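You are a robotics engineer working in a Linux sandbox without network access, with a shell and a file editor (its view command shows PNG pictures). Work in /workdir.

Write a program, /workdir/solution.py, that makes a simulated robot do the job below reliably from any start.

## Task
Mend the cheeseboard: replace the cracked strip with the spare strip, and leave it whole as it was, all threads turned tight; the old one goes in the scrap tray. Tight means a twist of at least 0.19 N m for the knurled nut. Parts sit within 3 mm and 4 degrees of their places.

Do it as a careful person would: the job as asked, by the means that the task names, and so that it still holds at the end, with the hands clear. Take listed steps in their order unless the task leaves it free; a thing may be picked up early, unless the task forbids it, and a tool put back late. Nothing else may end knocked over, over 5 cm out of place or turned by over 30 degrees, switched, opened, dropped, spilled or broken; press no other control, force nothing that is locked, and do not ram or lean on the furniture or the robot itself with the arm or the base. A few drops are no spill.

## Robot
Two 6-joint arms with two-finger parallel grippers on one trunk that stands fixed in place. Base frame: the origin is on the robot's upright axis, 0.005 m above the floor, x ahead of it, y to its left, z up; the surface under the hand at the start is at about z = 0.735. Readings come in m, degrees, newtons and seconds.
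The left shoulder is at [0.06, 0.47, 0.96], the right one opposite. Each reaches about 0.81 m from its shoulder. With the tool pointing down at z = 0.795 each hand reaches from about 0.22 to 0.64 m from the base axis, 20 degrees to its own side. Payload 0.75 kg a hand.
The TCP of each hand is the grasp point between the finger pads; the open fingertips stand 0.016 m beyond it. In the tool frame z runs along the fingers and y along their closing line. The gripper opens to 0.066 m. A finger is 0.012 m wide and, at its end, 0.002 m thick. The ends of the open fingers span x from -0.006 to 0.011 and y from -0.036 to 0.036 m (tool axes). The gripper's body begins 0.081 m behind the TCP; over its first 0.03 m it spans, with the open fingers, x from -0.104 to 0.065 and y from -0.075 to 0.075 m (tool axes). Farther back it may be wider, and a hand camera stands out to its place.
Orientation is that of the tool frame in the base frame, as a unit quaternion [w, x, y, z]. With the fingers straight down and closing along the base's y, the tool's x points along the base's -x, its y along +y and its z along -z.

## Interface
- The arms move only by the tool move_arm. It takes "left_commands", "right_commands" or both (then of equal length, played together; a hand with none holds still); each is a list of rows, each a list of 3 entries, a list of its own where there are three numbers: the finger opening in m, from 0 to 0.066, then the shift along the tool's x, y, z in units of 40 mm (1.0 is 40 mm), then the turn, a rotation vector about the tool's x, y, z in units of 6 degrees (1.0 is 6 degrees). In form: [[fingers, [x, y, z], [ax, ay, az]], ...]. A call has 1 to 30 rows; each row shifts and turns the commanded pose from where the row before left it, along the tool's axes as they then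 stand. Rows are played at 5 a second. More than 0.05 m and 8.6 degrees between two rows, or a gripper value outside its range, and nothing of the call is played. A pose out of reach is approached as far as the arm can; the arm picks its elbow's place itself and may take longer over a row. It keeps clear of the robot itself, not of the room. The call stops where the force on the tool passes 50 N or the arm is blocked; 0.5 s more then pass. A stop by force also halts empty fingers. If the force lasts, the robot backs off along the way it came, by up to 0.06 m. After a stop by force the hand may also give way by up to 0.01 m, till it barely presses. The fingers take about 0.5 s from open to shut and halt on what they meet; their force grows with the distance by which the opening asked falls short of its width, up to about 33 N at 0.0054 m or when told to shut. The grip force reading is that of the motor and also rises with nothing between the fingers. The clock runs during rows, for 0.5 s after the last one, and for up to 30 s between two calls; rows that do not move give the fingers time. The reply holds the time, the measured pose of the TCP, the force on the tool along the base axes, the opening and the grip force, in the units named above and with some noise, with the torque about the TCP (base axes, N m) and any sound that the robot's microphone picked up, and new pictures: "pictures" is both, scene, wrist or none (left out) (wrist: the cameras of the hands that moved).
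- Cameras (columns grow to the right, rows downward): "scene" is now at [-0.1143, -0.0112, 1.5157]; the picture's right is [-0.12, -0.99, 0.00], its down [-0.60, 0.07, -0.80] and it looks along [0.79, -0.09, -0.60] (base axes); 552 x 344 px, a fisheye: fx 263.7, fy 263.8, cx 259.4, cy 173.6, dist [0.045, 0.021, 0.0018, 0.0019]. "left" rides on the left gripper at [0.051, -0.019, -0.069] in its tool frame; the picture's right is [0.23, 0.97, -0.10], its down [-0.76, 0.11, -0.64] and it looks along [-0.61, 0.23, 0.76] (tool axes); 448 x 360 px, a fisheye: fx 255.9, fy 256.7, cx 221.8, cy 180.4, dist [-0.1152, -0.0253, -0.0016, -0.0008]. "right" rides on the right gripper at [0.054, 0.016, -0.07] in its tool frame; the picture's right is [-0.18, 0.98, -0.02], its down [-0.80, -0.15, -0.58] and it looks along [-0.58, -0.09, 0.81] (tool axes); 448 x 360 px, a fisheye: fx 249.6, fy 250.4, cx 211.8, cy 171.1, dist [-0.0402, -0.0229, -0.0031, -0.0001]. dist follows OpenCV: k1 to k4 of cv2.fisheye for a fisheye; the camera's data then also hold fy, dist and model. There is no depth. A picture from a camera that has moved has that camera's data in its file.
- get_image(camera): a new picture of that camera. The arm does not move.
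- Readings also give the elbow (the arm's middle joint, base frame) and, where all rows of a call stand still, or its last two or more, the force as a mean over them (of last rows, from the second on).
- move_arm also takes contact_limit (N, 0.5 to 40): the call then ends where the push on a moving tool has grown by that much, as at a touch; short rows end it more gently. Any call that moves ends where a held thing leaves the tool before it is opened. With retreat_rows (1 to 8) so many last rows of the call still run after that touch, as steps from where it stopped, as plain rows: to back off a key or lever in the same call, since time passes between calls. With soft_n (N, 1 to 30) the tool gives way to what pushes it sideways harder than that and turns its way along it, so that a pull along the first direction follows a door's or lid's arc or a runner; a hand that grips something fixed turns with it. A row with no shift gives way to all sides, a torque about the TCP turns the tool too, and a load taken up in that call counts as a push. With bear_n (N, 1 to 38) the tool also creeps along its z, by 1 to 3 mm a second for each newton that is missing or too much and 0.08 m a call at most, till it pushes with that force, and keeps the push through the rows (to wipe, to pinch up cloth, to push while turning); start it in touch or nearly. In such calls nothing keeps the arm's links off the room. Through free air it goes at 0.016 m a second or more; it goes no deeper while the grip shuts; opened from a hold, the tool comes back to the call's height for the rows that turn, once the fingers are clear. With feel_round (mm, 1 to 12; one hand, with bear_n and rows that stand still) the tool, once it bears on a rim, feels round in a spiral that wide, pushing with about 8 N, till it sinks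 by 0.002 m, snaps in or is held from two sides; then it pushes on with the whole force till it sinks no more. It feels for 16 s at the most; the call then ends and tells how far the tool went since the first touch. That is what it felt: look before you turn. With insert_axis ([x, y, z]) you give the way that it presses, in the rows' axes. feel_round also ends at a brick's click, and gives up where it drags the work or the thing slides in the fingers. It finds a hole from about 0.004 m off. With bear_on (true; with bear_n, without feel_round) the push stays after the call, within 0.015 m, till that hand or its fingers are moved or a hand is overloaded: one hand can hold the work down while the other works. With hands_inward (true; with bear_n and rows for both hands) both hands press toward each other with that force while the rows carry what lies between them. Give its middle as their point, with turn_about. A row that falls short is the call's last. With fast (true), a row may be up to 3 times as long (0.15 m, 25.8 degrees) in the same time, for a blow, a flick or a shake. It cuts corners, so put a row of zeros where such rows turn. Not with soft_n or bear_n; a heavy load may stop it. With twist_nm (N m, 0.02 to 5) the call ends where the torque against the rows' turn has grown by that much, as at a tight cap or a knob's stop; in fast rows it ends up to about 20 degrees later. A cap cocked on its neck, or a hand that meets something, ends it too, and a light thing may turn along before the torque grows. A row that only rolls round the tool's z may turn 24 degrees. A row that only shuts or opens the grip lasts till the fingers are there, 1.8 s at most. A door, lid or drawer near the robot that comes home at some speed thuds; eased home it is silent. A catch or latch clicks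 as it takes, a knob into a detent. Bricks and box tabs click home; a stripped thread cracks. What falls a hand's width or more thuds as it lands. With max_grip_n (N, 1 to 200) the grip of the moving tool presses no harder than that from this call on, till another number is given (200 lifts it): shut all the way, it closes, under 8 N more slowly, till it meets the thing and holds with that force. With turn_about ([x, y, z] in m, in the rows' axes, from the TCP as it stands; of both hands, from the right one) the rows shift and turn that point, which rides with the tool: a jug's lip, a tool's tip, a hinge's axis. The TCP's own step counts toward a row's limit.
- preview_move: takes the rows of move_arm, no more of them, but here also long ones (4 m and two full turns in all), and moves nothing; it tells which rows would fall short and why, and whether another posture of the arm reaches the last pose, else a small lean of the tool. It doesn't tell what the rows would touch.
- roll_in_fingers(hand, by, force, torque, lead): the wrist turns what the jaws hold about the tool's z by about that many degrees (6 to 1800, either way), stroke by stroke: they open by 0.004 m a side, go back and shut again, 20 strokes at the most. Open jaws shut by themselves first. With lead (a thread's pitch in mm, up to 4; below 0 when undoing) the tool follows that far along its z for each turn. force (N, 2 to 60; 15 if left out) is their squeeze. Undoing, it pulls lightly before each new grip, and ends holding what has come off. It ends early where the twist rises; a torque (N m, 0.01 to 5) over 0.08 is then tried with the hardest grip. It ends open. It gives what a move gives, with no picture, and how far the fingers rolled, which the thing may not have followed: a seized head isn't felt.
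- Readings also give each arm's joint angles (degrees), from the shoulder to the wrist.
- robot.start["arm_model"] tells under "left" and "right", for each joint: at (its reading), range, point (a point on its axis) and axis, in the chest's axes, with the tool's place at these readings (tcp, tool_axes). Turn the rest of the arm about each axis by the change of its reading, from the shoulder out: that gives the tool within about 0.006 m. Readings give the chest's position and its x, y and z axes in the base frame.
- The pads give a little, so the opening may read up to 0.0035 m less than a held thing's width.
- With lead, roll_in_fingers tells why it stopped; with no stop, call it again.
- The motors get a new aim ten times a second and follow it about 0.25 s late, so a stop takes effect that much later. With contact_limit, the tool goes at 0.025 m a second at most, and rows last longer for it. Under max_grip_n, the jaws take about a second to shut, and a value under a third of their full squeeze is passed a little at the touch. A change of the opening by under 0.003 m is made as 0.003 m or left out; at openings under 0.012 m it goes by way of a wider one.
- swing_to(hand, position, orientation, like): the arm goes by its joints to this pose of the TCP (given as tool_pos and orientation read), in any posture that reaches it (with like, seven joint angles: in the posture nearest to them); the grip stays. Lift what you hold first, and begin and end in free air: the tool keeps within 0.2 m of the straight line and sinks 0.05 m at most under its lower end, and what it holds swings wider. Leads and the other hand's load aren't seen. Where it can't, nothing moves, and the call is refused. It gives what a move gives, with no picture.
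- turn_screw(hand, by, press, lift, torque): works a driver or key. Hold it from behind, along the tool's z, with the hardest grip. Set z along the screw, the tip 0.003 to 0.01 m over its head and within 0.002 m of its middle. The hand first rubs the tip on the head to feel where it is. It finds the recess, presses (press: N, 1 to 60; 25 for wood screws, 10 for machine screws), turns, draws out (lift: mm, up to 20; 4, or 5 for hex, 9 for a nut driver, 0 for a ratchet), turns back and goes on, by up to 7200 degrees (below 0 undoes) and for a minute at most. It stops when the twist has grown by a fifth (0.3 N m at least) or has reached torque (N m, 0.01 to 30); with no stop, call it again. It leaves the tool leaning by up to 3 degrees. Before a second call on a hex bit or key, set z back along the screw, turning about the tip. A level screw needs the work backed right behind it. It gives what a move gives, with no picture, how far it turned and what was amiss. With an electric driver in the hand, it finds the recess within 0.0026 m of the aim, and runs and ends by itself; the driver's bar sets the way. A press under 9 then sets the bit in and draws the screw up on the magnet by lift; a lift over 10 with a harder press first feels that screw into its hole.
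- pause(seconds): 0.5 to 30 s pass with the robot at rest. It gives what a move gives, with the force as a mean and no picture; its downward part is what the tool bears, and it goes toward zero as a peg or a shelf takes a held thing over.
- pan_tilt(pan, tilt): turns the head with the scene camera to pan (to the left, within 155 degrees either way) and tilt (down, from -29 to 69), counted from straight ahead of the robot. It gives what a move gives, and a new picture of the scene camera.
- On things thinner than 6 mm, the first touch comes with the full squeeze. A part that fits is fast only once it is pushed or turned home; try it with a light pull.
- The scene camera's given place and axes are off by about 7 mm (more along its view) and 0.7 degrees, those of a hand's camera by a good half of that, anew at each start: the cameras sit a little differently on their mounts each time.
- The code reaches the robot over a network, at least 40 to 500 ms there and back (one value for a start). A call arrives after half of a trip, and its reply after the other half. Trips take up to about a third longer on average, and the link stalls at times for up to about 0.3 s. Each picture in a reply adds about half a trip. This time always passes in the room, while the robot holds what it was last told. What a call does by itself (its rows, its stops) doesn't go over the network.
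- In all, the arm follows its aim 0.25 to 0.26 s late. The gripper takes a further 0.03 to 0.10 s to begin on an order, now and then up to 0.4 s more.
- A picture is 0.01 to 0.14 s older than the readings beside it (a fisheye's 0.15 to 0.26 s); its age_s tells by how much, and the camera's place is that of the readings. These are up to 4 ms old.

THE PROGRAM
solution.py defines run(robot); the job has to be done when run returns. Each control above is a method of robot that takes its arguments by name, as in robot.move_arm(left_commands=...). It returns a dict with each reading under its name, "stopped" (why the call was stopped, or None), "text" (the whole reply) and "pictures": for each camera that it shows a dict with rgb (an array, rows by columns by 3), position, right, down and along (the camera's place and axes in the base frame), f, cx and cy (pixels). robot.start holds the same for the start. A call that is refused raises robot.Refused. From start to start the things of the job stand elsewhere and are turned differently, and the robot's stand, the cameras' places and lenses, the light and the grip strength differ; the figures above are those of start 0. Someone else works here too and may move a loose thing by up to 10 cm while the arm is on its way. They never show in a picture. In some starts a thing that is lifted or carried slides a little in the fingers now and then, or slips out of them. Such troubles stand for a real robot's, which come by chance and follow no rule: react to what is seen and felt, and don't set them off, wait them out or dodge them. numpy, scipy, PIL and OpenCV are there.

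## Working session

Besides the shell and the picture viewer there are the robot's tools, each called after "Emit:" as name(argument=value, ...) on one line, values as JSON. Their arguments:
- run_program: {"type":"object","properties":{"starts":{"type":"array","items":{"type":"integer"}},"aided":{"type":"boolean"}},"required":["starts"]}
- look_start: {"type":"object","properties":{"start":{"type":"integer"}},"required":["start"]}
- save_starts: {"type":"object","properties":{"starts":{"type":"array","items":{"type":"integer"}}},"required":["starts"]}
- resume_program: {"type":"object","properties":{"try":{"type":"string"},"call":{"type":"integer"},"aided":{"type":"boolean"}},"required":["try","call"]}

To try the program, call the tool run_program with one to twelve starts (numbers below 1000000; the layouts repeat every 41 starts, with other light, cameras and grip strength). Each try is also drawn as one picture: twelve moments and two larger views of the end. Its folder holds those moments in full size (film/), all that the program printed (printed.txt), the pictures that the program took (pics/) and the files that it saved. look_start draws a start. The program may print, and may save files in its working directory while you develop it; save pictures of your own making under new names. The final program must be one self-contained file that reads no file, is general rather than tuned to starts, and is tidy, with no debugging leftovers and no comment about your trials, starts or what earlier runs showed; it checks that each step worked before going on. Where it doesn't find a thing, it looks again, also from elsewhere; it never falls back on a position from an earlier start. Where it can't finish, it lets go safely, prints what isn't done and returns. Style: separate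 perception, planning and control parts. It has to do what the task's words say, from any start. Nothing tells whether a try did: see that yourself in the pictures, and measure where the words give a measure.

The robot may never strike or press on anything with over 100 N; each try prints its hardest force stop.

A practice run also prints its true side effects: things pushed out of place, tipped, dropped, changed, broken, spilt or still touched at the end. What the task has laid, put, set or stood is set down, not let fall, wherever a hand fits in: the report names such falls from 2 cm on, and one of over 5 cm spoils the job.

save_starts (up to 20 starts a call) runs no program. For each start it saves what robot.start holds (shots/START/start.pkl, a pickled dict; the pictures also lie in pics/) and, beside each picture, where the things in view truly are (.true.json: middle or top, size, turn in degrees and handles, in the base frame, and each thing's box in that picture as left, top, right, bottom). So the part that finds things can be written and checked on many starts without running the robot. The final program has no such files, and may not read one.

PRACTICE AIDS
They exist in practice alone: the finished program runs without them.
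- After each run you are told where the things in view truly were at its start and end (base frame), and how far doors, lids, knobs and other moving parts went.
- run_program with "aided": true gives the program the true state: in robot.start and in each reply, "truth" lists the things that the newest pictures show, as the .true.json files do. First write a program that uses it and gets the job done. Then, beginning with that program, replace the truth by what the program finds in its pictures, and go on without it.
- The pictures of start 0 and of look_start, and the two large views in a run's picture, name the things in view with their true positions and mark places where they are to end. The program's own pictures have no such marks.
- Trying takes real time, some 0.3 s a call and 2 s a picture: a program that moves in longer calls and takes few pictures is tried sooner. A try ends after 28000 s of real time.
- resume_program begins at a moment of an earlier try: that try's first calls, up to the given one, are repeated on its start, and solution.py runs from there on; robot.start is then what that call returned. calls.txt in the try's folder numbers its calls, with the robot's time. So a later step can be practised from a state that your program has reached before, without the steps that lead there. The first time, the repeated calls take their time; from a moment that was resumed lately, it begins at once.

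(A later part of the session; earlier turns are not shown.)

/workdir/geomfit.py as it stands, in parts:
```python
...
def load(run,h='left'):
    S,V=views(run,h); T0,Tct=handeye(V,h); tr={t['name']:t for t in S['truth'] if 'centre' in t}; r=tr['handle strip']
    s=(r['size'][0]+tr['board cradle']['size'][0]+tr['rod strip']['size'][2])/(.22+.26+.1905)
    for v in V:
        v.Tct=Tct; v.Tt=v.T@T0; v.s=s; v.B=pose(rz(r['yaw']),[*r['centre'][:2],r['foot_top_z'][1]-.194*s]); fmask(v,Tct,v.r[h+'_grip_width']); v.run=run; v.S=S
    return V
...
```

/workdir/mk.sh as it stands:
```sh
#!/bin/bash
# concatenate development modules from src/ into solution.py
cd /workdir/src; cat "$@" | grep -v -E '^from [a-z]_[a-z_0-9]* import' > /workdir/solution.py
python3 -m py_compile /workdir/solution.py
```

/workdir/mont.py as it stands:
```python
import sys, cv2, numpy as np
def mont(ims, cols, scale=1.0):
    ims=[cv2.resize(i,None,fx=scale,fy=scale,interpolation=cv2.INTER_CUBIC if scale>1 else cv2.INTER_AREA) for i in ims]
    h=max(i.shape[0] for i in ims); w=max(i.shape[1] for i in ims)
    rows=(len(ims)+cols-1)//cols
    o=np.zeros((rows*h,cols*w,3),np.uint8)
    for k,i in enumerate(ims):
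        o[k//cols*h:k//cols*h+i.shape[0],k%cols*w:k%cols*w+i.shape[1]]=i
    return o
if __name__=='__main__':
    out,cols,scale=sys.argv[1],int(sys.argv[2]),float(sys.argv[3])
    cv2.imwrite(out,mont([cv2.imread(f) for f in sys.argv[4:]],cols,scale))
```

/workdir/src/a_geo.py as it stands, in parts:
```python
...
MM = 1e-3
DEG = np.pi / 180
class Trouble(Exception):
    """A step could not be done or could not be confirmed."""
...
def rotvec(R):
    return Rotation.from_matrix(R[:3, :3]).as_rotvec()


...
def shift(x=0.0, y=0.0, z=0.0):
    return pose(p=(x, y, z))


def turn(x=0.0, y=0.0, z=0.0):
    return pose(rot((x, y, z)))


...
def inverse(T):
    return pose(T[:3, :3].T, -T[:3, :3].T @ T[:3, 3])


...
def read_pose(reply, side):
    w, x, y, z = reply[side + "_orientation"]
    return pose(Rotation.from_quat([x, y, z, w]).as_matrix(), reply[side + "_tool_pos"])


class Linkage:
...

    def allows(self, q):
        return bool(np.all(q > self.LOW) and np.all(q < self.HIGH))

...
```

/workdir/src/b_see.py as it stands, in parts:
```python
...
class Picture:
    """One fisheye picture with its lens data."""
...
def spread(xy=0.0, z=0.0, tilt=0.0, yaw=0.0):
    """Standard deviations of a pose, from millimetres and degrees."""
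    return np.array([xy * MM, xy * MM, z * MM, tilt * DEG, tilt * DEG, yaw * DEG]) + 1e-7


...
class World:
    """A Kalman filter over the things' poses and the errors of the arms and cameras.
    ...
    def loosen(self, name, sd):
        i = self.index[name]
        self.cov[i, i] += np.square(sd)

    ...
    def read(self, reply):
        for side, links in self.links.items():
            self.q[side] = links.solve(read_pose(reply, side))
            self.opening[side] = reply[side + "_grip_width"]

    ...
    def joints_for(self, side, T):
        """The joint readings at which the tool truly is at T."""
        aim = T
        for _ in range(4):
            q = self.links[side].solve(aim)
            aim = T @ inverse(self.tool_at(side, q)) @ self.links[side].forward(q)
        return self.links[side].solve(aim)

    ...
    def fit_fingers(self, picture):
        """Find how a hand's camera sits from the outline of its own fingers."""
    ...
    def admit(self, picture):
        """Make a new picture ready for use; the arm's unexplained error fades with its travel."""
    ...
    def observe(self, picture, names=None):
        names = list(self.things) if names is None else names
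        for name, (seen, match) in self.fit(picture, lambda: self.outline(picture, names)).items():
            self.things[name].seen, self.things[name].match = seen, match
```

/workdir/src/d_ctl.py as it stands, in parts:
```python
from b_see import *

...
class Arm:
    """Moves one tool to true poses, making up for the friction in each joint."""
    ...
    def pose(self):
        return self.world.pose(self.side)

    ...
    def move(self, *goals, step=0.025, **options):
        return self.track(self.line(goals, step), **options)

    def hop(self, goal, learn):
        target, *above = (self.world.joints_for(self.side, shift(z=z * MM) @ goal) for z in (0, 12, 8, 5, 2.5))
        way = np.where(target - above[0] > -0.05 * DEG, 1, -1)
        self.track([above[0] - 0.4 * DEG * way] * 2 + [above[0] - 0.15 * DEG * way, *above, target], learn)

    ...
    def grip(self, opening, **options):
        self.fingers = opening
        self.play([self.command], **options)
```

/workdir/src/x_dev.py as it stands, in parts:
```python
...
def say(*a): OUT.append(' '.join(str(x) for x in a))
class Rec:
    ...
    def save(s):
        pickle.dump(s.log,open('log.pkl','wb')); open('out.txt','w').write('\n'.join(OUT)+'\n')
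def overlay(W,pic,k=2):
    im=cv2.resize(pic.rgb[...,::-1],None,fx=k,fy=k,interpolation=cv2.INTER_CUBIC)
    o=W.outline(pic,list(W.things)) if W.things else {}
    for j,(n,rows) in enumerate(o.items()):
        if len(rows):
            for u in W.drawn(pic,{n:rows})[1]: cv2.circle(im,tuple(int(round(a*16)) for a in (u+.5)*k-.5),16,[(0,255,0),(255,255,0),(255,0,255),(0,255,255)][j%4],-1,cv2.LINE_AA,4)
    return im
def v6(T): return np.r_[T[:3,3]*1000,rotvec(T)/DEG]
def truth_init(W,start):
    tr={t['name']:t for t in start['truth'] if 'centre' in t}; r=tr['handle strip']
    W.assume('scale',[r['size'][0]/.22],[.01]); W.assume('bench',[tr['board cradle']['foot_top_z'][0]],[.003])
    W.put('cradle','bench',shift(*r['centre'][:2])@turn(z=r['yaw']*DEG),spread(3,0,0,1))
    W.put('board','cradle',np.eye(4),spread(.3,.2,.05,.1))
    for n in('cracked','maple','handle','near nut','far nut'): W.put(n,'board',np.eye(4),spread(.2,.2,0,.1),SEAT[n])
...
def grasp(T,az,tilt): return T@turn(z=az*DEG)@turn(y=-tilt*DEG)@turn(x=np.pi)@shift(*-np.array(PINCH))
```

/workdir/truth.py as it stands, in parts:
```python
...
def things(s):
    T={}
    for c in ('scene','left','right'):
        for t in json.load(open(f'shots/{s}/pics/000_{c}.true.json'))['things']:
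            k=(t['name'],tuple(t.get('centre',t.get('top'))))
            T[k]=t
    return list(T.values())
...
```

```bash
cd /workdir && cat > src/c_plan.py <<'EOF'
from b_see import *


# ======================================================================================
# Planning
# ======================================================================================

PINCH = np.array([5.5, 0, 15]) * MM
NUT_DEPTH = 7 * MM


def grip_pose(azimuth, tilt, depth, along=0.0):
    """The tool's pose in the frame of a part. A positive tilt has the camera on top."""
    return shift(x=along, z=-depth) @ turn(z=azimuth) @ turn(y=-tilt) @ turn(x=np.pi) @ shift(*-PINCH)


def plan_strokes(world, side, nut):
    """The tilt at which to turn a nut, and the azimuths that the hand can sweep."""
    plans = []
    for tilt in np.arange(0, -41, -8) * DEG:
        run, last = [], None
        for azimuth in np.arange(-360, 361, 6) * DEG:
            low, high = (world.joints_for(side, nut @ grip_pose(azimuth, tilt, depth))
                         for depth in (NUT_DEPTH, -18 * MM))
            fine = world.links[side].allows(low, 3 * DEG) and world.links[side].allows(high, 3 * DEG)
            if not fine or (run and np.abs(low - last).max() > 30 * DEG):
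                run = []
            if fine:
                run = run + [azimuth]
                plans.append((min(azimuth - run[0], 240 * DEG) * (1 + 0.6 * tilt), azimuth - run[0], tilt, run))
            last = low
    if not plans:
        raise Trouble("a nut is out of reach")
    return max(plans)[2:]
EOF
python3 - <<'EOF'
import re
s=open('/workdir/src/a_geo.py').read()
s=s.replace("""    def allows(self, q):
        return bool(np.all(q > self.LOW) and np.all(q < self.HIGH))""","""    def allows(self, q, margin=0.0):
        return bool(np.all(q > self.LOW + margin) and np.all(q < self.HIGH - margin))""")
open('/workdir/src/a_geo.py','w').write(s)
s=open('/workdir/src/d_ctl.py').read().replace('from b_see import','from c_plan import')
open('/workdir/src/d_ctl.py','w').write(s)
EOF
cat > src/x_e5.py <<'EOF'
from x_dev import *
def run(robot):
    R=Rec(robot)
    try: main(R)
    except Exception: say(traceback.format_exc())
    finally: R.save()
def main(R):
    W=World(R.start); L=Arm(R,W,'left'); Rt=Arm(R,W,'right'); truth_init(W,R.start)
    def look(c='left',fing=False):
        r=R.get_image(camera=c); W.read(r); p=Picture(c,r['pictures'][c])
        if fing: say('fingers',W.fit_fingers(p),W[c+' lens']*1000)
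        W.admit(p); W.observe(p); n=len(R.log)-1
        say(n,'look',{k[:6]:(t.seen,round(float(t.match),2)) for k,t in W.things.items() if t.seen},'nut',v6(inverse(W.pose('board'))@W.pose('near nut')),[(t['name'][:5],t['centre'],t['yaw'],t['tilt']) for t in r['truth'] if 'nut' in t['name'] or 'handle' in t['name']])
        cv2.imwrite(f'o{n:03d}.jpg',overlay(W,p))
    def st(tag,goal=None):
        r=L.reply; say(len(R.log)-1,tag,r['clock'],'' if goal is None else np.r_[(L.pose[:3,3]-goal[:3,3])*1000,rotvec(L.pose@inverse(goal))/DEG],'F',r['left_wrist_force'],r['left_ft_torque'],r['left_grip_width'],r['left_grip_force'])
    Rt.move(shift(0,-.2,0)@Rt.pose)
    L.move(grasp(W.pose('handle')@shift(z=.08),0,30)); look(fing=True)
    L.move(grasp(W.pose('handle')@shift(0,-.03,.04),30,30)); look()
    tilt,az=plan_strokes(W,'left',W.pose('near nut')); say(tilt,az[0]/DEG,az[-1]/DEG)
    az=az[7:][:41]
    L.fingers=.04
    for a in (az[-1],az[0]):
        L.move(W.pose('near nut')@grip_pose(a,tilt,-.02)); look()
    for k in range(16):
        N=W.pose('near nut')
        g=N@grip_pose(az[0],tilt,NUT_DEPTH); L.move(g); st('at',g)
        if k==0: L.hop(g,1); st('at',g)
        L.grip(0.)
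        gs=[N@grip_pose(a,tilt,NUT_DEPTH-1.2*MM*(a-az[0])/(2*np.pi)) for a in az]
        L.move(*gs[4::4],learn=0); st('turn',gs[-1])
        z0=L.pose[2,3]
        L.move(shift(z=.003)@gs[-1],learn=0); st('pull',gs[-1]); 
        W.loosen('near nut',spread(.1,2,.2)); W.loosen('board',spread(.3,1,.3,.2)); look()
        if L.pose[2,3]-z0>.0022 and k>3:
            L.move(shift(z=.008)@gs[-1],learn=0); st('pull2',gs[-1]);W.loosen('near nut',spread(.3,4,.2)); W.loosen('board',spread(.3,2,.5,.2));  look()
            if L.pose[2,3]-z0>.006: break
        L.move(gs[-1],learn=0)
        L.grip(.04); st('open',gs[-1]); W.loosen('near nut',spread(.1,1,.2)); W.loosen('board',spread(.3,1,.3,.2)); look()
        L.move(*gs[-5::-4])
EOF
./mk.sh a_geo.py b_see.py c_plan.py d_ctl.py x_dev.py x_e5.py
```

```text
(no output)
```

Emit:
run_program(starts=[1], aided=true)

```text
start 1: the program ran to its end; ended at 8 s after 3 calls; force stops 0; side effects: none; picture: runs/014_start1/film.png
truly, at the start (base frame, m): rod strip middle [0.4, 0.103, 0.836], turned -83.0 degrees; padauk board strip middle [0.4, 0.103, 0.78], turned -83.0 degrees; maple board strip middle [0.4, 0.103, 0.799], turned -83.0 degrees; spare strip middle [0.421, 0.403, 0.759], turned -83.0 degrees; maple board strip middle [0.4, 0.103, 0.862], turned -83.0 degrees; handle strip middle [0.4, 0.103, 0.895], turned -83.0 degrees; knurled nut middle [0.392, 0.174, 0.923], turned -83.0 degrees; knurled nut middle [0.409, 0.032, 0.923], turned -83.0 degrees; cracked strip middle [0.4, 0.103, 0.831], turned -83.0 degrees; scrap tray top [0.498, -0.176, 0.736], turned -93.0 degrees; board cradle middle [0.4, 0.103, 0.748], turned -83.0 degrees; repair parts board middle [0.336, 0.393, 0.739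], turned -83.0 degrees; scrap tray middle [0.498, -0.176, 0.751], turned -93.0 degrees; leaflet middle [0.684, 0.176, 0.864], turned -89.0 degrees
truly, at the end (base frame, m): rod strip middle [0.4, 0.103, 0.836], turned -83.0 degrees; padauk board strip middle [0.4, 0.103, 0.78], turned -83.0 degrees; maple board strip middle [0.4, 0.103, 0.799], turned -83.0 degrees; spare strip middle [0.421, 0.403, 0.759], turned -83.0 degrees; maple board strip middle [0.4, 0.103, 0.862], turned -83.0 degrees; handle strip middle [0.4, 0.103, 0.895], turned -83.0 degrees; knurled nut middle [0.392, 0.174, 0.923], turned -83.0 degrees; knurled nut middle [0.409, 0.032, 0.923], turned -83.0 degrees; cracked strip middle [0.4, 0.103, 0.831], turned -83.0 degrees; scrap tray top [0.498, -0.176, 0.736], turned -93.0 degrees; board cradle middle [0.4, 0.103, 0.748], turned -83.0 degrees; leaflet middle [0.684, 0.176, 0.864], turned -89.0 degrees; scrap tray middle [0.498, -0.176, 0.751], turned -93.0 degrees; repair parts board middle [0.336, 0.393, 0.739], turned -83.0 degrees
```

```bash
cd /workdir && cat runs/014_*/out.txt | sed 's/look {[^}]*}/look/' | cut -c1-250
```

```text
Traceback (most recent call last):
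  File "solution.py", line 775, in run
    try: main(R)
         ~~~~^^^
  File "solution.py", line 789, in main
    L.move(grasp(W.pose('handle')@shift(z=.08),0,30)); look(fing=True)
                                                       ~~~~^^^^^^^^^^^
  File "solution.py", line 781, in look
    r=R.get_image(camera=c); W.read(r); p=Picture(c,r['pictures'][c])
                             ~~~~~~^^^
  File "solution.py", line 407, in read
    self.q[side] = links.solve(read_pose(reply, side))
                               ~~~~~~~~~^^^^^^^^^^^^^
  File "solution.py", line 83, in read_pose
    w, x, y, z = reply[side + "_orientation"]
                 ~~~~~^^^^^^^^^^^^^^^^^^^^^^^
KeyError: 'left_orientation'
```

```bash
cd /workdir && python3 - <<'EOF'
import sys; sys.path.insert(0,'src')
from x_dev import *
log=pickle.load(open('runs/007_start1/log.pkl','rb'))
np.set_printoptions(precision=3)
last=None
for i,(n,k,r) in enumerate(log):
    if 'left_tool_pos' in r: last=r
    if 'left' in r.get('pictures',{}):
        d=r['pictures']['left']
        if i<4: print({a:(b if a!='rgb' else 0) for a,b in d.items()}, r.keys(), r['text'][:600])
        print(i,v6(inverse(read_pose(last,'left'))@Picture('left',d).stated))
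EOF
```

```text
{'position': array([0.261, 0.158, 1.128]), 'right': array([-0.26 ,  0.963, -0.07 ]), 'down': array([0.785, 0.253, 0.566]), 'along': array([ 0.563,  0.092, -0.821]), 'f': 262.4, 'cx': 227.9, 'cy': 185.5, 'fy': 263.2, 'dist': array([-0.107, -0.032, -0.007,  0.001]), 'model': 'fisheye', 'age_s': 0.183, 'rgb': 0} dict_keys(['stopped', 'text', 'clock', 'left_tool_pos', 'left_orientation', 'left_wrist_force', 'left_ft_torque', 'left_grip_width', 'left_grip_force', 'left_joint angles', 'left_elbow', 'right_tool_pos', 'right_orientation', 'right_wrist_force', 'right_ft_torque', 'right_grip_width', 'right_grip_force', 'right_joint angles', 'right_elbow', 'chest position', 'chest axes', 'head pan, tilt', 'truth', 'pictures', 'arm_model']) clock: 0.0
left_tool_pos: [0.3126, 0.1673, 1.06]
left_orientation: [-0.004, 0.001, 1.0, 0.004]
left_wrist_force: [-0.3, 0.7, 0.4]
left_ft_torque: [0.01, 0.02, 0.02]
left_grip_width: 0.066
left_grip_force: 0.1
left_joint angles: [50.2, 7.2, 0.0, 80.9, 0.0, 92.5, 50.1]
left_elbow: [0.122, 0.3961, 1.2499]
right_tool_pos: [0.2867, -0.0445, 1.0587]
right_orientation: [-0.004, -0.001, 1.0, -0.007]
right_wrist_force: [0.6, 0.2, 0.2]
right_ft_torque: [0.01, 0.03, -0.02]
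right_grip_width: 0.066
right_grip_force: 0.0
right_joint angles: [62.0, 27.5, 0.0, 51.1, 0.0, 102.4, 61.9]
right_elbow: [0.15, -0.30
0 [ 51.824  -8.96  -67.661 -26.75  -26.443  70.939]
{'position': array([0.41 , 0.103, 1.09 ]), 'right': array([-0.922, -0.381,  0.066]), 'down': array([-0.373,  0.922,  0.106]), 'along': array([-0.101,  0.073, -0.992]), 'f': 262.4, 'cx': 227.9, 'cy': 185.5, 'fy': 263.2, 'dist': array([-0.107, -0.032, -0.007,  0.001]), 'model': 'fisheye', 'age_s': 0.205, 'rgb': 0} dict_keys(['stopped', 'text', 'taken', 'truth', 'pictures']) taken
3 [ 51.953  -8.912 -67.756 -26.751 -26.299  70.944]
5 [ 52.133  -9.336 -67.743 -26.862 -26.385  70.854]
10 [ 51.745  -9.18  -67.933 -26.833 -26.406  71.046]
15 [ 52.106  -9.103 -67.685 -26.654 -26.509  70.977]
20 [ 52.143  -9.226 -67.838 -26.592 -26.455  71.073]
25 [ 51.888  -8.846 -67.919 -26.57  -26.519  71.03 ]
36 [ 51.976  -9.149 -67.665 -26.665 -26.614  70.788]
45 [ 52.007  -9.251 -67.681 -26.756 -26.631  70.93 ]
54 [ 52.035  -8.929 -67.616 -26.842 -26.47   71.026]
67 [ 52.2    -9.076 -67.711 -26.749 -26.448  70.985]
80 [ 52.124  -9.141 -67.717 -26.79  -26.418  70.988]
93 [ 52.055  -9.014 -67.967 -26.745 -26.361  71.076]
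106 [ 51.879  -9.254 -67.683 -26.763 -26.406  71.015]
119 [ 52.071  -9.039 -67.932 -26.766 -26.42   70.944]
```

```bash
cd /workdir && sed -i "s/r=R.get_image(camera=c); W.read(r); p=/L.play([L.command],pictures='wrist'); r=L.reply; p=/" src/x_e5.py && ./mk.sh a_geo.py b_see.py c_plan.py d_ctl.py x_dev.py x_e5.py
```

```text
(no output)
```

Emit:
run_program(starts=[1], aided=true)

```text
start 1: the program ran to its end; ended at 12 s after 5 calls; force stops 0; side effects: none; picture: runs/015_start1/film.png
truly, at the start (base frame, m): rod strip middle [0.4, 0.103, 0.836], turned -83.0 degrees; padauk board strip middle [0.4, 0.103, 0.78], turned -83.0 degrees; maple board strip middle [0.4, 0.103, 0.799], turned -83.0 degrees; spare strip middle [0.421, 0.403, 0.759], turned -83.0 degrees; maple board strip middle [0.4, 0.103, 0.862], turned -83.0 degrees; handle strip middle [0.4, 0.103, 0.895], turned -83.0 degrees; knurled nut middle [0.392, 0.174, 0.923], turned -83.0 degrees; knurled nut middle [0.409, 0.032, 0.923], turned -83.0 degrees; cracked strip middle [0.4, 0.103, 0.831], turned -83.0 degrees; scrap tray top [0.498, -0.176, 0.736], turned -93.0 degrees; board cradle middle [0.4, 0.103, 0.748], turned -83.0 degrees; repair parts board middle [0.336, 0.393, 0.739], turned -83.0 degrees; scrap tray middle [0.498, -0.176, 0.751], turned -93.0 degrees; leaflet middle [0.684, 0.176, 0.864], turned -89.0 degrees
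truly, at the end (base frame, m): rod strip middle [0.4, 0.103, 0.836], turned -83.0 degrees; padauk board strip middle [0.4, 0.103, 0.78], turned -83.0 degrees; maple board strip middle [0.4, 0.103, 0.799], turned -83.0 degrees; spare strip middle [0.421, 0.403, 0.759], turned -83.0 degrees; maple board strip middle [0.4, 0.103, 0.862], turned -83.0 degrees; handle strip middle [0.4, 0.103, 0.895], turned -83.0 degrees; knurled nut middle [0.392, 0.174, 0.923], turned -83.0 degrees; knurled nut middle [0.409, 0.032, 0.923], turned -83.0 degrees; cracked strip middle [0.4, 0.103, 0.831], turned -83.0 degrees; scrap tray top [0.498, -0.176, 0.736], turned -93.0 degrees; board cradle middle [0.4, 0.103, 0.748], turned -83.0 degrees; leaflet middle [0.684, 0.176, 0.864], turned -89.0 degrees; repair parts board middle [0.336, 0.393, 0.739], turned -83.0 degrees; scrap tray middle [0.498, -0.176, 0.751], turned -93.0 degrees
```

```bash
cd /workdir && cat runs/015_*/out.txt | sed 's/look {[^}]*}/look/' | cut -c1-250
```

```text
fingers 0.8701298701298701 [-2.21  0.06 -1.44 -1.58 -1.11 -1.39]
3 look nut [-71.31  -0.04 198.79   0.    -0.     0.  ] [('handl', [0.4, 0.103, 0.895], -83.0, 0), ('knurl', [0.392, 0.174, 0.923], -83.0, 0), ('knurl', [0.409, 0.032, 0.923], -83.0, 0)]
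5 look nut [-71.3   -0.05 198.73   0.     0.     0.  ] [('handl', [0.4, 0.103, 0.895], -83.0, 0), ('knurl', [0.392, 0.174, 0.923], -83.0, 0), ('knurl', [0.409, 0.032, 0.923], -83.0, 0)]
Traceback (most recent call last):
  File "solution.py", line 775, in run
    try: main(R)
         ~~~~^^^
  File "solution.py", line 791, in main
    tilt,az=plan_strokes(W,'left',W.pose('near nut')); say(tilt,az[0]/DEG,az[-1]/DEG)
            ~~~~~~~~~~~~^^^^^^^^^^^^^^^^^^^^^^^^^^^^^
  File "solution.py", line 620, in plan_strokes
    low, high = (world.joints_for(side, nut @ grip_pose(azimuth, tilt, depth))
    ^^^^^^^^^
  File "solution.py", line 620, in <genexpr>
    low, high = (world.joints_for(side, nut @ grip_pose(azimuth, tilt, depth))
                                              ~~~~~~~~~^^^^^^^^^^^^^^^^^^^^^^
  File "solution.py", line 611, in grip_pose
    return shift(x=along, z=-depth) @ turn(z=azimuth) @ turn(y=-tilt) @ turn(x=np.pi) @ shift(*-PINCH)
                                                                                               ^^^^^^
TypeError: bad operand type for unary -: 'tuple'
```

```bash
cd /workdir && sed -i "/^PINCH=/d" src/x_dev.py && ./mk.sh a_geo.py b_see.py c_plan.py d_ctl.py x_dev.py x_e5.py; python3 - <<'EOF'
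import sys,time; sys.path.insert(0,'src')
from x_dev import *
log=pickle.load(open('runs/015_start1/log.pkl','rb'))
W=World(log[0][2]); truth_init(W,log[0][2]); t=time.time()
for n in('near nut','far nut'):
    tilt,az=plan_strokes(W,'left',W.pose(n)); print(tilt/DEG,az[0]/DEG,az[-1]/DEG,time.time()-t)
EOF
```

```text
0.0 -306.0 29.999999999999996 2.214519500732422
0.0 -312.0 18.0 4.59860634803772
```

Emit:
run_program(starts=[1], aided=true)

```text
start 1: the program ran to its end; ended at 311 s after 144 calls; force stops 0; side effects: the hand isn't clear of striped foot; picture: runs/016_start1/film.png
truly, at the start (base frame, m): rod strip middle [0.4, 0.103, 0.836], turned -83.0 degrees; padauk board strip middle [0.4, 0.103, 0.78], turned -83.0 degrees; maple board strip middle [0.4, 0.103, 0.799], turned -83.0 degrees; spare strip middle [0.421, 0.403, 0.759], turned -83.0 degrees; maple board strip middle [0.4, 0.103, 0.862], turned -83.0 degrees; handle strip middle [0.4, 0.103, 0.895], turned -83.0 degrees; knurled nut middle [0.392, 0.174, 0.923], turned -83.0 degrees; knurled nut middle [0.409, 0.032, 0.923], turned -83.0 degrees; cracked strip middle [0.4, 0.103, 0.831], turned -83.0 degrees; scrap tray top [0.498, -0.176, 0.736], turned -93.0 degrees; board cradle middle [0.4, 0.103, 0.748], turned -83.0 degrees; repair parts board middle [0.336, 0.393, 0.739], turned -83.0 degrees; scrap tray middle [0.498, -0.176, 0.751], turned -93.0 degrees; leaflet middle [0.684, 0.176, 0.864], turned -89.0 degrees
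truly, at the end (base frame, m): rod strip middle [0.4, 0.103, 0.836], turned -83.0 degrees; padauk board strip middle [0.4, 0.103, 0.78], turned -83.0 degrees; maple board strip middle [0.4, 0.103, 0.799], turned -83.0 degrees; spare strip middle [0.421, 0.403, 0.759], turned -83.0 degrees; maple board strip middle [0.4, 0.103, 0.862], turned -83.0 degrees; handle strip middle [0.4, 0.103, 0.895], turned -83.0 degrees; knurled nut middle [0.409, 0.032, 0.923], turned -83.0 degrees; cracked strip middle [0.4, 0.103, 0.831], turned -83.0 degrees; scrap tray top [0.498, -0.176, 0.736], turned -93.0 degrees; board cradle middle [0.4, 0.103, 0.748], turned -83.0 degrees; repair parts board middle [0.336, 0.393, 0.739], turned -83.0 degrees; leaflet middle [0.684, 0.176, 0.864], turned -89.0 degrees; scrap tray middle [0.498, -0.176, 0.751], turned -93.0 degrees
```

```bash
cd /workdir && cat runs/016_*/out.txt | sed 's/look {[^}]*}/look/' | cut -c1-230
```

```text
fingers 0.8701298701298701 [-2.22  0.06 -1.44 -1.59 -0.97 -1.49]
3 look nut [-71.32  -0.06 198.82   0.     0.    -0.  ] [('handl', [0.4, 0.103, 0.895], -83.0, 0), ('knurl', [0.392, 0.174, 0.923], -83.0, 0), ('knurl', [0.409, 0.032, 0.923], -83.0, 0)]
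5 look nut [-71.21  -0.06 198.46   0.    -0.     0.  ] [('handl', [0.4, 0.103, 0.895], -83.0, 0), ('knurl', [0.392, 0.174, 0.923], -83.0, 0), ('knurl', [0.409, 0.032, 0.923], -83.0, 0)]
0.0 -300.0 29.999999999999996
7 look nut [-71.09  -0.04 198.23   0.    -0.     0.  ] [('handl', [0.4, 0.103, 0.895], -83.0, 0), ('knurl', [0.392, 0.174, 0.923], -83.0, 0), ('knurl', [0.409, 0.032, 0.923], -83.0, 0)]
10 look nut [-71.17  -0.01 198.3    0.    -0.     0.  ] [('handl', [0.4, 0.103, 0.895], -83.0, 0), ('knurl', [0.392, 0.174, 0.923], -83.0, 0), ('knurl', [0.409, 0.032, 0.923], -83.0, 0)]
11 at 28.9 [ 0.65 -0.38  1.27  0.14 -0.11 -0.17] F [0.8, -1.4, 3.3] [0.15, 0.19, 0.0] 0.04 0.0
12 at 31.2 [-0.02  1.05  0.11 -0.31 -0.18  0.06] F [0.7, -1.5, 2.8] [0.1, 0.18, 0.04] 0.04 0.0
15 turn 40.4 [-0.31 -0.92 -1.34  0.13  0.04 -0.49] F [3.4, -2.4, -3.4] [0.01, -0.17, -0.04] 0.0226 33.2
16 pull 41.4 [-0.72 -0.62 -1.05  0.22  0.11 -0.07] F [0.5, -0.4, -8.1] [-0.14, -0.28, -0.04] 0.0226 32.9
17 look nut [-71.14   0.01 199.48   0.     0.02   0.  ] [('handl', [0.4, 0.103, 0.896], -83.0, 0), ('knurl', [0.392, 0.174, 0.925], 156.0, 0), ('knurl', [0.408, 0.032, 0.924], -83.0, 0)]
19 open 44.4 [-0.46 -0.66  0.91 -0.1  -0.26  0.1 ] F [6.2, -7.1, 0.7] [0.16, 0.14, -0.02] 0.0398 0.1
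20 look nut [-71.13  -0.   199.28   0.01   0.02   0.  ] [('handl', [0.4, 0.103, 0.895], -83.0, 0), ('knurl', [0.392, 0.174, 0.924], 156.0, 0), ('knurl', [0.408, 0.033, 0.923], -83.0, 0)]
23 at 54.8 [ 0.45 -0.07 -0.18  0.09 -0.18 -0.42] F [5.5, -5.2, -0.6] [-0.2, -0.18, 0.04] 0.0398 0.0
26 turn 64.1 [-0.26 -0.41 -0.11  0.08  0.11 -0.18] F [4.5, -3.9, 1.3] [-0.11, -0.03, -0.04] 0.0226 33.1
27 pull 64.9 [-0.57 -0.51 -0.11  0.07  0.11  0.07] F [1.9, -2.1, -5.9] [-0.12, -0.18, -0.01] 0.0226 32.8
28 look nut [-71.11   0.02 200.07   0.02   0.04   0.  ] [('handl', [0.4, 0.103, 0.895], -83.0, 0), ('knurl', [0.392, 0.174, 0.925], 35.0, 0), ('knurl', [0.408, 0.032, 0.923], -83.0, 0)]
30 open 68.4 [-0.39 -0.54 -0.09  0.07  0.1   0.09] F [2.9, -2.6, 1.6] [0.14, 0.16, 0.0] 0.0398 0.0
31 look nut [-71.1    0.02 200.05   0.06   0.05  -0.  ] [('handl', [0.4, 0.103, 0.895], -83.0, 0), ('knurl', [0.392, 0.174, 0.924], 35.0, 0), ('knurl', [0.409, 0.032, 0.923], -83.0, 0)]
34 at 78.8 [-0.52 -0.28 -0.95  0.03  0.23 -0.11] F [-5.2, 4.8, -1.6] [-0.05, -0.09, 0.0] 0.0398 0.0
37 turn 88.0 [-0.23  0.79 -1.56  0.31  0.01 -0.38] F [8.1, -5.3, 0.5] [0.25, 0.22, -0.01] 0.0226 32.6
38 pull 88.9 [-0.44  0.89 -1.07  0.4   0.09  0.03] F [0.0, 0.0, -8.1] [-0.16, -0.34, -0.04] 0.0226 32.9
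39 look nut [-71.08   0.05 200.71   0.05   0.07  -0.  ] [('handl', [0.399, 0.103, 0.896], -83.0, 0), ('knurl', [0.391, 0.174, 0.926], -85.0, 0), ('knurl', [0.408, 0.032, 0.924], -83.0, 0)]
41 open 91.9 [ 1.03 -0.77  1.98 -0.41 -0.55  0.03] F [4.5, -5.0, -1.7] [0.15, 0.15, 0.05] 0.0398 0.1
42 look nut [-71.05   0.02 200.79   0.07   0.02  -0.  ] [('handl', [0.4, 0.103, 0.895], -83.0, 0), ('knurl', [0.392, 0.174, 0.925], -85.0, 0), ('knurl', [0.409, 0.032, 0.923], -83.0, 0)]
45 at 102.3 [-0.29  0.85 -1.69  0.27 -0.02 -0.07] F [-5.3, 4.4, -1.3] [-0.09, -0.11, 0.03] 0.0398 0.1
48 turn 111.7 [-1.22 -0.61 -1.99 -0.01 -0.   -0.34] F [8.2, -5.8, -0.6] [0.09, 0.13, -0.05] 0.0226 32.8
49 pull 113.0 [-1.22 -0.61 -0.31  0.07  0.07 -0.17] F [-0.1, -0.3, -10.3] [-0.2, -0.39, -0.02] 0.0226 32.8
50 look nut [-71.04   0.05 201.67   0.08   0.07  -0.  ] [('handl', [0.399, 0.102, 0.897], -83.0, 1), ('knurl', [0.391, 0.173, 0.928], 154.0, 1), ('knurl', [0.407, 0.031, 0.925], -83.0, 1)]
52 open 116.9 [-0.71 -1.78  0.17 -0.27 -0.05  0.09] F [2.7, -2.1, 0.7] [0.13, 0.2, -0.01] 0.0396 0.2
53 look nut [-71.04   0.03 201.35   0.15  -0.01  -0.  ] [('handl', [0.401, 0.103, 0.895], -83.0, 0), ('knurl', [0.392, 0.174, 0.926], 154.0, 0), ('knurl', [0.409, 0.032, 0.923], -83.0, 0)]
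56 at 127.6 [-0.53  0.15 -1.18 -0.02  0.13  0.01] F [-5.5, 4.6, -1.6] [-0.05, -0.15, -0.02] 0.0396 0.0
59 turn 136.8 [ 0.12  1.3  -1.85  0.35  0.3   0.04] F [6.7, -3.4, 0.1] [0.07, 0.18, -0.01] 0.0226 32.9
60 pull 138.1 [-0.29  0.99 -1.65  0.34  0.3   0.04] F [1.4, 0.1, -7.3] [-0.06, -0.36, 0.0] 0.0226 33.0
61 look nut [-71.03   0.06 202.05   0.11  -0.02  -0.  ] [('handl', [0.4, 0.102, 0.896], -83.0, 0), ('knurl', [0.391, 0.173, 0.927], 34.0, 0), ('knurl', [0.408, 0.031, 0.923], -83.0, 0)]
63 open 141.1 [-1.67 -0.23  0.83 -0.03  0.04  0.04] F [6.7, -5.2, -0.6] [0.15, 0.13, -0.03] 0.0396 0.1
64 look nut [-71.04   0.01 202.16   0.12  -0.13  -0.  ] [('handl', [0.4, 0.103, 0.895], -83.0, 0), ('knurl', [0.392, 0.174, 0.926], 34.0, 0), ('knurl', [0.409, 0.032, 0.923], -83.0, 0)]
67 at 151.5 [-0.69 -0.24  0.68 -0.02 -0.11 -0.27] F [6.2, -7.7, -0.4] [0.16, 0.13, 0.0] 0.0396 0.1
70 turn 160.7 [ 0.43  1.33  0.37 -0.15 -0.07  0.15] F [4.8, -3.1, 1.1] [-0.07, -0.02, -0.02] 0.0226 32.7
71 pull 161.6 [0.43 1.22 0.62 0.21 0.21 0.15] F [-4.5, 4.8, -0.5] [-0.24, -0.33, 0.0] 0.0226 33.2
72 look nut [-71.05   0.02 202.98   0.06  -0.21  -0.  ] [('handl', [0.401, 0.103, 0.895], -83.0, 0), ('knurl', [0.392, 0.174, 0.927], -86.0, 0), ('knurl', [0.409, 0.032, 0.923], -83.0, 0)]
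74 open 165.4 [0.04 1.29 0.62 0.2  0.21 0.16] F [3.3, -2.7, 1.0] [0.12, 0.17, -0.02] 0.0396 0.1
75 look nut [-71.02  -0.02 202.9    0.11  -0.28  -0.  ] [('handl', [0.4, 0.103, 0.895], -83.0, 0), ('knurl', [0.392, 0.174, 0.927], -86.0, 0), ('knurl', [0.409, 0.032, 0.923], -83.0, 0)]
78 at 175.7 [-0.64  0.52 -0.45  0.32  0.13 -0.09] F [1.0, -0.1, -4.9] [-0.19, -0.16, 0.03] 0.0396 0.0
81 turn 184.9 [ 0.61  0.62 -0.73 -0.44  0.23  0.11] F [8.4, -5.4, 1.0] [0.24, -0.05, -0.06] 0.0226 33.1
82 pull 185.7 [-0.53 -0.52  1.46  0.03  0.18  0.11] F [-0.6, 0.7, -9.4] [-0.16, -0.29, 0.03] 0.0226 32.5
83 look nut [-70.97   0.03 203.39   0.18  -0.24  -0.  ] [('handl', [0.4, 0.102, 0.897], -83.0, 1), ('knurl', [0.391, 0.173, 0.93], 154.0, 1), ('knurl', [0.408, 0.031, 0.924], -83.0, 1)]
84 pull2 188.1 [-0.97 -0.09  2.92  0.15  0.42  0.11] F [-0.1, -0.5, -9.4] [-0.2, -0.37, 0.05] 0.0226 33.2
85 look nut [-70.93   0.05 203.79   0.16  -0.25  -0.  ] [('handl', [0.399, 0.103, 0.898], -83.0, 1), ('knurl', [0.391, 0.173, 0.931], 154.0, 1), ('knurl', [0.407, 0.032, 0.926], -83.0, 1)]
87 open 191.0 [-0.32 -0.25  2.25 -0.41 -0.16  0.1 ] F [6.3, -6.5, 1.0] [0.18, 0.19, -0.02] 0.0398 0.0
88 look nut [-70.9    0.05 203.52   0.13  -0.33  -0.  ] [('handl', [0.401, 0.103, 0.895], -83.0, 0), ('knurl', [0.392, 0.174, 0.928], 154.0, 0), ('knurl', [0.409, 0.033, 0.923], -83.0, 0)]
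91 at 201.3 [-0.55  0.12 -1.44 -0.08  0.13  0.03] F [-5.7, 5.2, -1.9] [0.0, 0.02, 0.02] 0.0398 0.1
94 turn 210.5 [ 0.22  0.63 -1.74  0.25  0.01 -0.11] F [7.8, -5.0, -1.4] [0.09, 0.22, -0.05] 0.0226 33.4
95 pull 211.4 [-1.09 -0.28 -0.57  0.36  0.24 -0.1 ] F [3.5, -1.0, -7.4] [0.02, -0.3, 0.0] 0.0226 32.8
96 look nut [-70.86   0.05 204.02   0.12  -0.26  -0.  ] [('handl', [0.4, 0.102, 0.896], -83.0, 1), ('knurl', [0.391, 0.173, 0.93], 34.0, 1), ('knurl', [0.408, 0.031, 0.924], -83.0, 1)]
98 open 214.9 [-1.31  0.65 -1.33 -0.05  0.2   0.06] F [3.6, -3.2, 0.6] [0.16, 0.16, 0.0] 0.0396 0.1
99 look nut [-70.86   0.06 204.1    0.12  -0.35  -0.  ] [('handl', [0.4, 0.103, 0.895], -83.0, 0), ('knurl', [0.392, 0.174, 0.928], 34.0, 0), ('knurl', [0.409, 0.033, 0.923], -83.0, 0)]
102 at 225.3 [-1.39 -0.23 -1.46  0.01  0.54 -0.13] F [-5.8, 5.4, -2.4] [-0.09, -0.18, 0.0] 0.0396 0.0
105 turn 234.7 [ 0.21  0.8  -1.    0.13 -0.19 -0.25] F [6.5, -4.9, -0.7] [0.19, 0.26, 0.01] 0.0226 33.2
106 pull 235.7 [-1.33 -0.6   1.36  0.23  0.05  0.17] F [2.9, -2.0, -7.2] [0.14, -0.14, -0.01] 0.0226 33.1
107 look nut [-70.85   0.06 204.82   0.1   -0.27  -0.  ] [('handl', [0.399, 0.101, 0.897], -83.0, 1), ('knurl', [0.39, 0.171, 0.932], -86.0, 1), ('knurl', [0.407, 0.03, 0.924], -83.0, 1)]
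108 pull2 238.1 [-1.92 -0.91  2.44  0.18  0.32  0.01] F [0.3, -1.0, -10.7] [-0.08, -0.42, 0.0] 0.0226 33.4
109 look nut [-70.83   0.04 205.13   0.06  -0.34  -0.  ] [('handl', [0.399, 0.101, 0.899], -83.0, 1), ('knurl', [0.39, 0.171, 0.933], -86.0, 1), ('knurl', [0.406, 0.03, 0.925], -83.0, 1)]
111 open 241.0 [ 0.87  0.83 -1.2   0.08  0.06  0.17] F [0.0, -0.1, 2.9] [0.16, 0.16, 0.01] 0.0398 0.1
112 look nut [-70.85   0.05 204.97   0.12  -0.4   -0.  ] [('handl', [0.401, 0.103, 0.895], -83.0, 0), ('knurl', [0.392, 0.174, 0.929], -86.0, 0), ('knurl', [0.409, 0.032, 0.923], -83.0, 0)]
115 at 251.4 [-0.51  0.58 -1.72  0.2   0.01 -0.3 ] F [-6.0, 5.6, -1.6] [-0.09, -0.17, 0.01] 0.0398 0.0
118 turn 260.7 [-0.77  0.15 -1.01 -0.12 -0.03  0.18] F [7.3, -5.2, -0.4] [0.12, 0.06, -0.04] 0.0226 32.7
119 pull 261.5 [-1.98 -0.78  0.89  0.2  -0.07 -0.23] F [-1.4, 1.4, -8.6] [-0.1, -0.29, 0.05] 0.0226 33.2
120 look nut [-70.81   0.08 205.53   0.1   -0.3   -0.  ] [('handl', [0.399, 0.101, 0.898], -83.0, 1), ('knurl', [0.391, 0.171, 0.933], 154.0, 1), ('knurl', [0.407, 0.03, 0.925], -83.0, 1)]
122 open 264.6 [-1.07 -1.22 -0.13 -0.26  0.15  0.19] F [-1.8, 0.8, 1.4] [0.17, 0.14, -0.01] 0.0398 0.0
123 look nut [-70.84   0.08 205.8    0.04  -0.42  -0.  ] [('handl', [0.4, 0.103, 0.895], -83.0, 0), ('knurl', [0.392, 0.174, 0.93], 154.0, 0), ('knurl', [0.409, 0.032, 0.923], -83.0, 0)]
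126 at 274.9 [-0.45 -0.29 -1.04  0.14  0.23 -0.02] F [0.2, 0.1, 2.3] [-0.03, -0.13, 0.01] 0.0398 0.0
129 turn 284.1 [ 0.24 -0.8   1.01 -0.04 -0.2  -0.2 ] F [3.7, -2.9, -1.7] [-0.1, -0.16, 0.0] 0.0226 33.1
130 pull 285.0 [-0.97 -0.98  2.97 -0.    0.13 -0.03] F [0.5, 0.2, -4.1] [-0.08, -0.18, -0.02] 0.0226 33.0
131 look nut [-70.89  -0.02 207.43   0.05  -0.28  -0.  ] [('handl', [0.4, 0.103, 0.895], -83.0, 0), ('knurl', [0.391, 0.171, 0.936], 34.0, 0), ('knurl', [0.409, 0.032, 0.923], -83.0, 0)]
   TEXT 133 ['heard: thud']
133 open 288.1 [ 0.68 -0.51 -0.87 -0.02 -0.04 -0.03] F [-1.5, 1.9, 0.5] [-0.13, -0.1, 0.01] 0.0396 0.0
134 look nut [-70.86   0.   206.85   0.04  -0.26  -0.  ] [('handl', [0.4, 0.103, 0.895], -83.0, 0), ('knurl', [0.208, 0.157, 0.744], 169.0, 90), ('knurl', [0.409, 0.032, 0.923], -83.0, 0)]
   TEXT 135 ['heard: thud']
137 at 298.4 [-0.1   0.29 -0.01 -0.01 -0.2  -0.12] F [-4.1, 4.0, -0.3] [-0.08, -0.03, 0.01] 0.0396 0.0
140 turn 307.6 [-0.68 -0.36 -0.66  0.15  0.08 -0.29] F [2.6, -1.8, -1.7] [-0.1, -0.18, -0.03] 0.0 25.9
141 pull 308.5 [-0.98 -0.74  2.31  0.1   0.33 -0.12] F [0.2, -0.2, -4.0] [-0.12, -0.17, -0.05] 0.0 25.9
142 look nut [-70.88   0.02 207.02   0.02  -0.26  -0.  ] [('handl', [0.4, 0.103, 0.895], -83.0, 0), ('knurl', [0.08, 0.147, 0.058], -174.0, 90), ('knurl', [0.409, 0.032, 0.923], -83.0, 0)]
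143 pull2 310.5 [-1.17  0.47  7.11  0.04  0.42  0.12] F [-0.3, -0.1, -4.0] [-0.12, -0.17, 0.01] 0.0 25.6
144 look nut [-70.95   0.03 211.48   0.02  -0.26  -0.  ] [('handl', [0.4, 0.103, 0.895], -83.0, 0), ('knurl', [0.08, 0.147, 0.058], -174.0, 90), ('knurl', [0.409, 0.032, 0.923], -83.0, 0)]
```

```bash
cd /workdir && python3 mont.py v/m.jpg 3 0.6 runs/016_start1/o123.jpg runs/016_start1/o131.jpg runs/016_start1/o134.jpg runs/016_start1/o003.jpg runs/016_start1/o005.jpg runs/016_start1/o010.jpg; python3 - <<'EOF'
import pickle
log=pickle.load(open('/workdir/runs/016_start1/log.pkl','rb'))
print(log[131][2]['pictures'].keys()); print(log[131][2]['truth']); print(log[133][2].keys(), log[133][2].get('heard'))
EOF
python3 mont.py v/m2.jpg 2 1.3 shots/9/pics/000_scene.png shots/19/pics/000_scene.png shots/37/pics/000_scene.png shots/35/pics/000_scene.png
```

```text
dict_keys(['left'])
[{'name': 'rod strip', 'centre': [0.4, 0.103, 0.836], 'size': [0.209, 0.021, 0.181], 'yaw': -83.0, 'tilt': 0, 'foot_top_z': [0.745, 0.926]}, {'name': 'padauk board strip', 'centre': [0.4, 0.103, 0.78], 'size': [0.209, 0.021, 0.013], 'yaw': -83.0, 'tilt': 0, 'foot_top_z': [0.774, 0.787]}, {'name': 'maple board strip', 'centre': [0.4, 0.103, 0.799], 'size': [0.209, 0.021, 0.025], 'yaw': -83.0, 'tilt': 0, 'foot_top_z': [0.787, 0.812]}, {'name': 'spare strip', 'centre': [0.421, 0.403, 0.759], 'size': [0.209, 0.021, 0.038], 'yaw': -83.0, 'tilt': 0, 'foot_top_z': [0.74, 0.778]}, {'name': 'maple board strip', 'centre': [0.4, 0.103, 0.862], 'size': [0.209, 0.021, 0.025], 'yaw': -83.0, 'tilt': 0, 'foot_top_z': [0.85, 0.874]}, {'name': 'handle strip', 'centre': [0.4, 0.103, 0.895], 'size': [0.209, 0.021, 0.042], 'yaw': -83.0, 'tilt': 0, 'foot_top_z': [0.874, 0.916]}, {'name': 'knurled nut', 'centre':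 [0.391, 0.171, 0.936], 'size': [0.024, 0.024, 0.014], 'yaw': 34.0, 'tilt': 0, 'foot_top_z': [0.928, 0.943]}, {'name': 'knurled nut', 'centre': [0.409, 0.032, 0.923], 'size': [0.024, 0.024, 0.014], 'yaw': -83.0, 'tilt': 0, 'foot_top_z': [0.916, 0.93]}, {'name': 'cracked strip', 'centre': [0.4, 0.103, 0.831], 'size': [0.209, 0.021, 0.038], 'yaw': -83.0, 'tilt': 0, 'foot_top_z': [0.812, 0.85]}, {'name': 'scrap tray', 'top': [0.498, -0.176, 0.736], 'size': [0.247, 0.105], 'yaw': -93.0}, {'name': 'board cradle', 'centre': [0.4, 0.103, 0.748], 'size': [0.247, 0.11, 0.032], 'yaw': -83.0, 'tilt': 0, 'foot_top_z': [0.732, 0.764]}, {'name': 'repair parts board', 'centre': [0.336, 0.393, 0.739], 'size': [0.266, 0.266, 0.014], 'yaw': -83.0, 'tilt': 0, 'foot_top_z': [0.732, 0.746]}, {'name': 'leaflet', 'centre': [0.684, 0.176, 0.864], 'size': [0.42, 0.193, 0.265], 'yaw': -89.0, 'tilt': 0, 'foot_top_z': [0.732, 0.997]}, {'name': 'scrap tray', 'centre': [0.498, -0.176, 0.751], 'size': [0.257, 0.114, 0.038], 'yaw': -93.0, 'tilt': 0, 'foot_top_z': [0.732, 0.77]}]
dict_keys(['stopped', 'text', 'clock', 'left_tool_pos', 'left_orientation', 'left_wrist_force', 'left_mean force', 'left_ft_torque', 'left_grip_width', 'left_grip_force', 'left_joint angles', 'left_elbow', 'right_tool_pos', 'right_orientation', 'right_wrist_force', 'right_mean force', 'right_ft_torque', 'right_grip_width', 'right_grip_force', 'right_joint angles', 'right_elbow', "left joints allow a turn about the tool's z of", 'chest position', 'chest axes', 'head pan, tilt', 'heard', 'truth', 'pictures']) thud
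```

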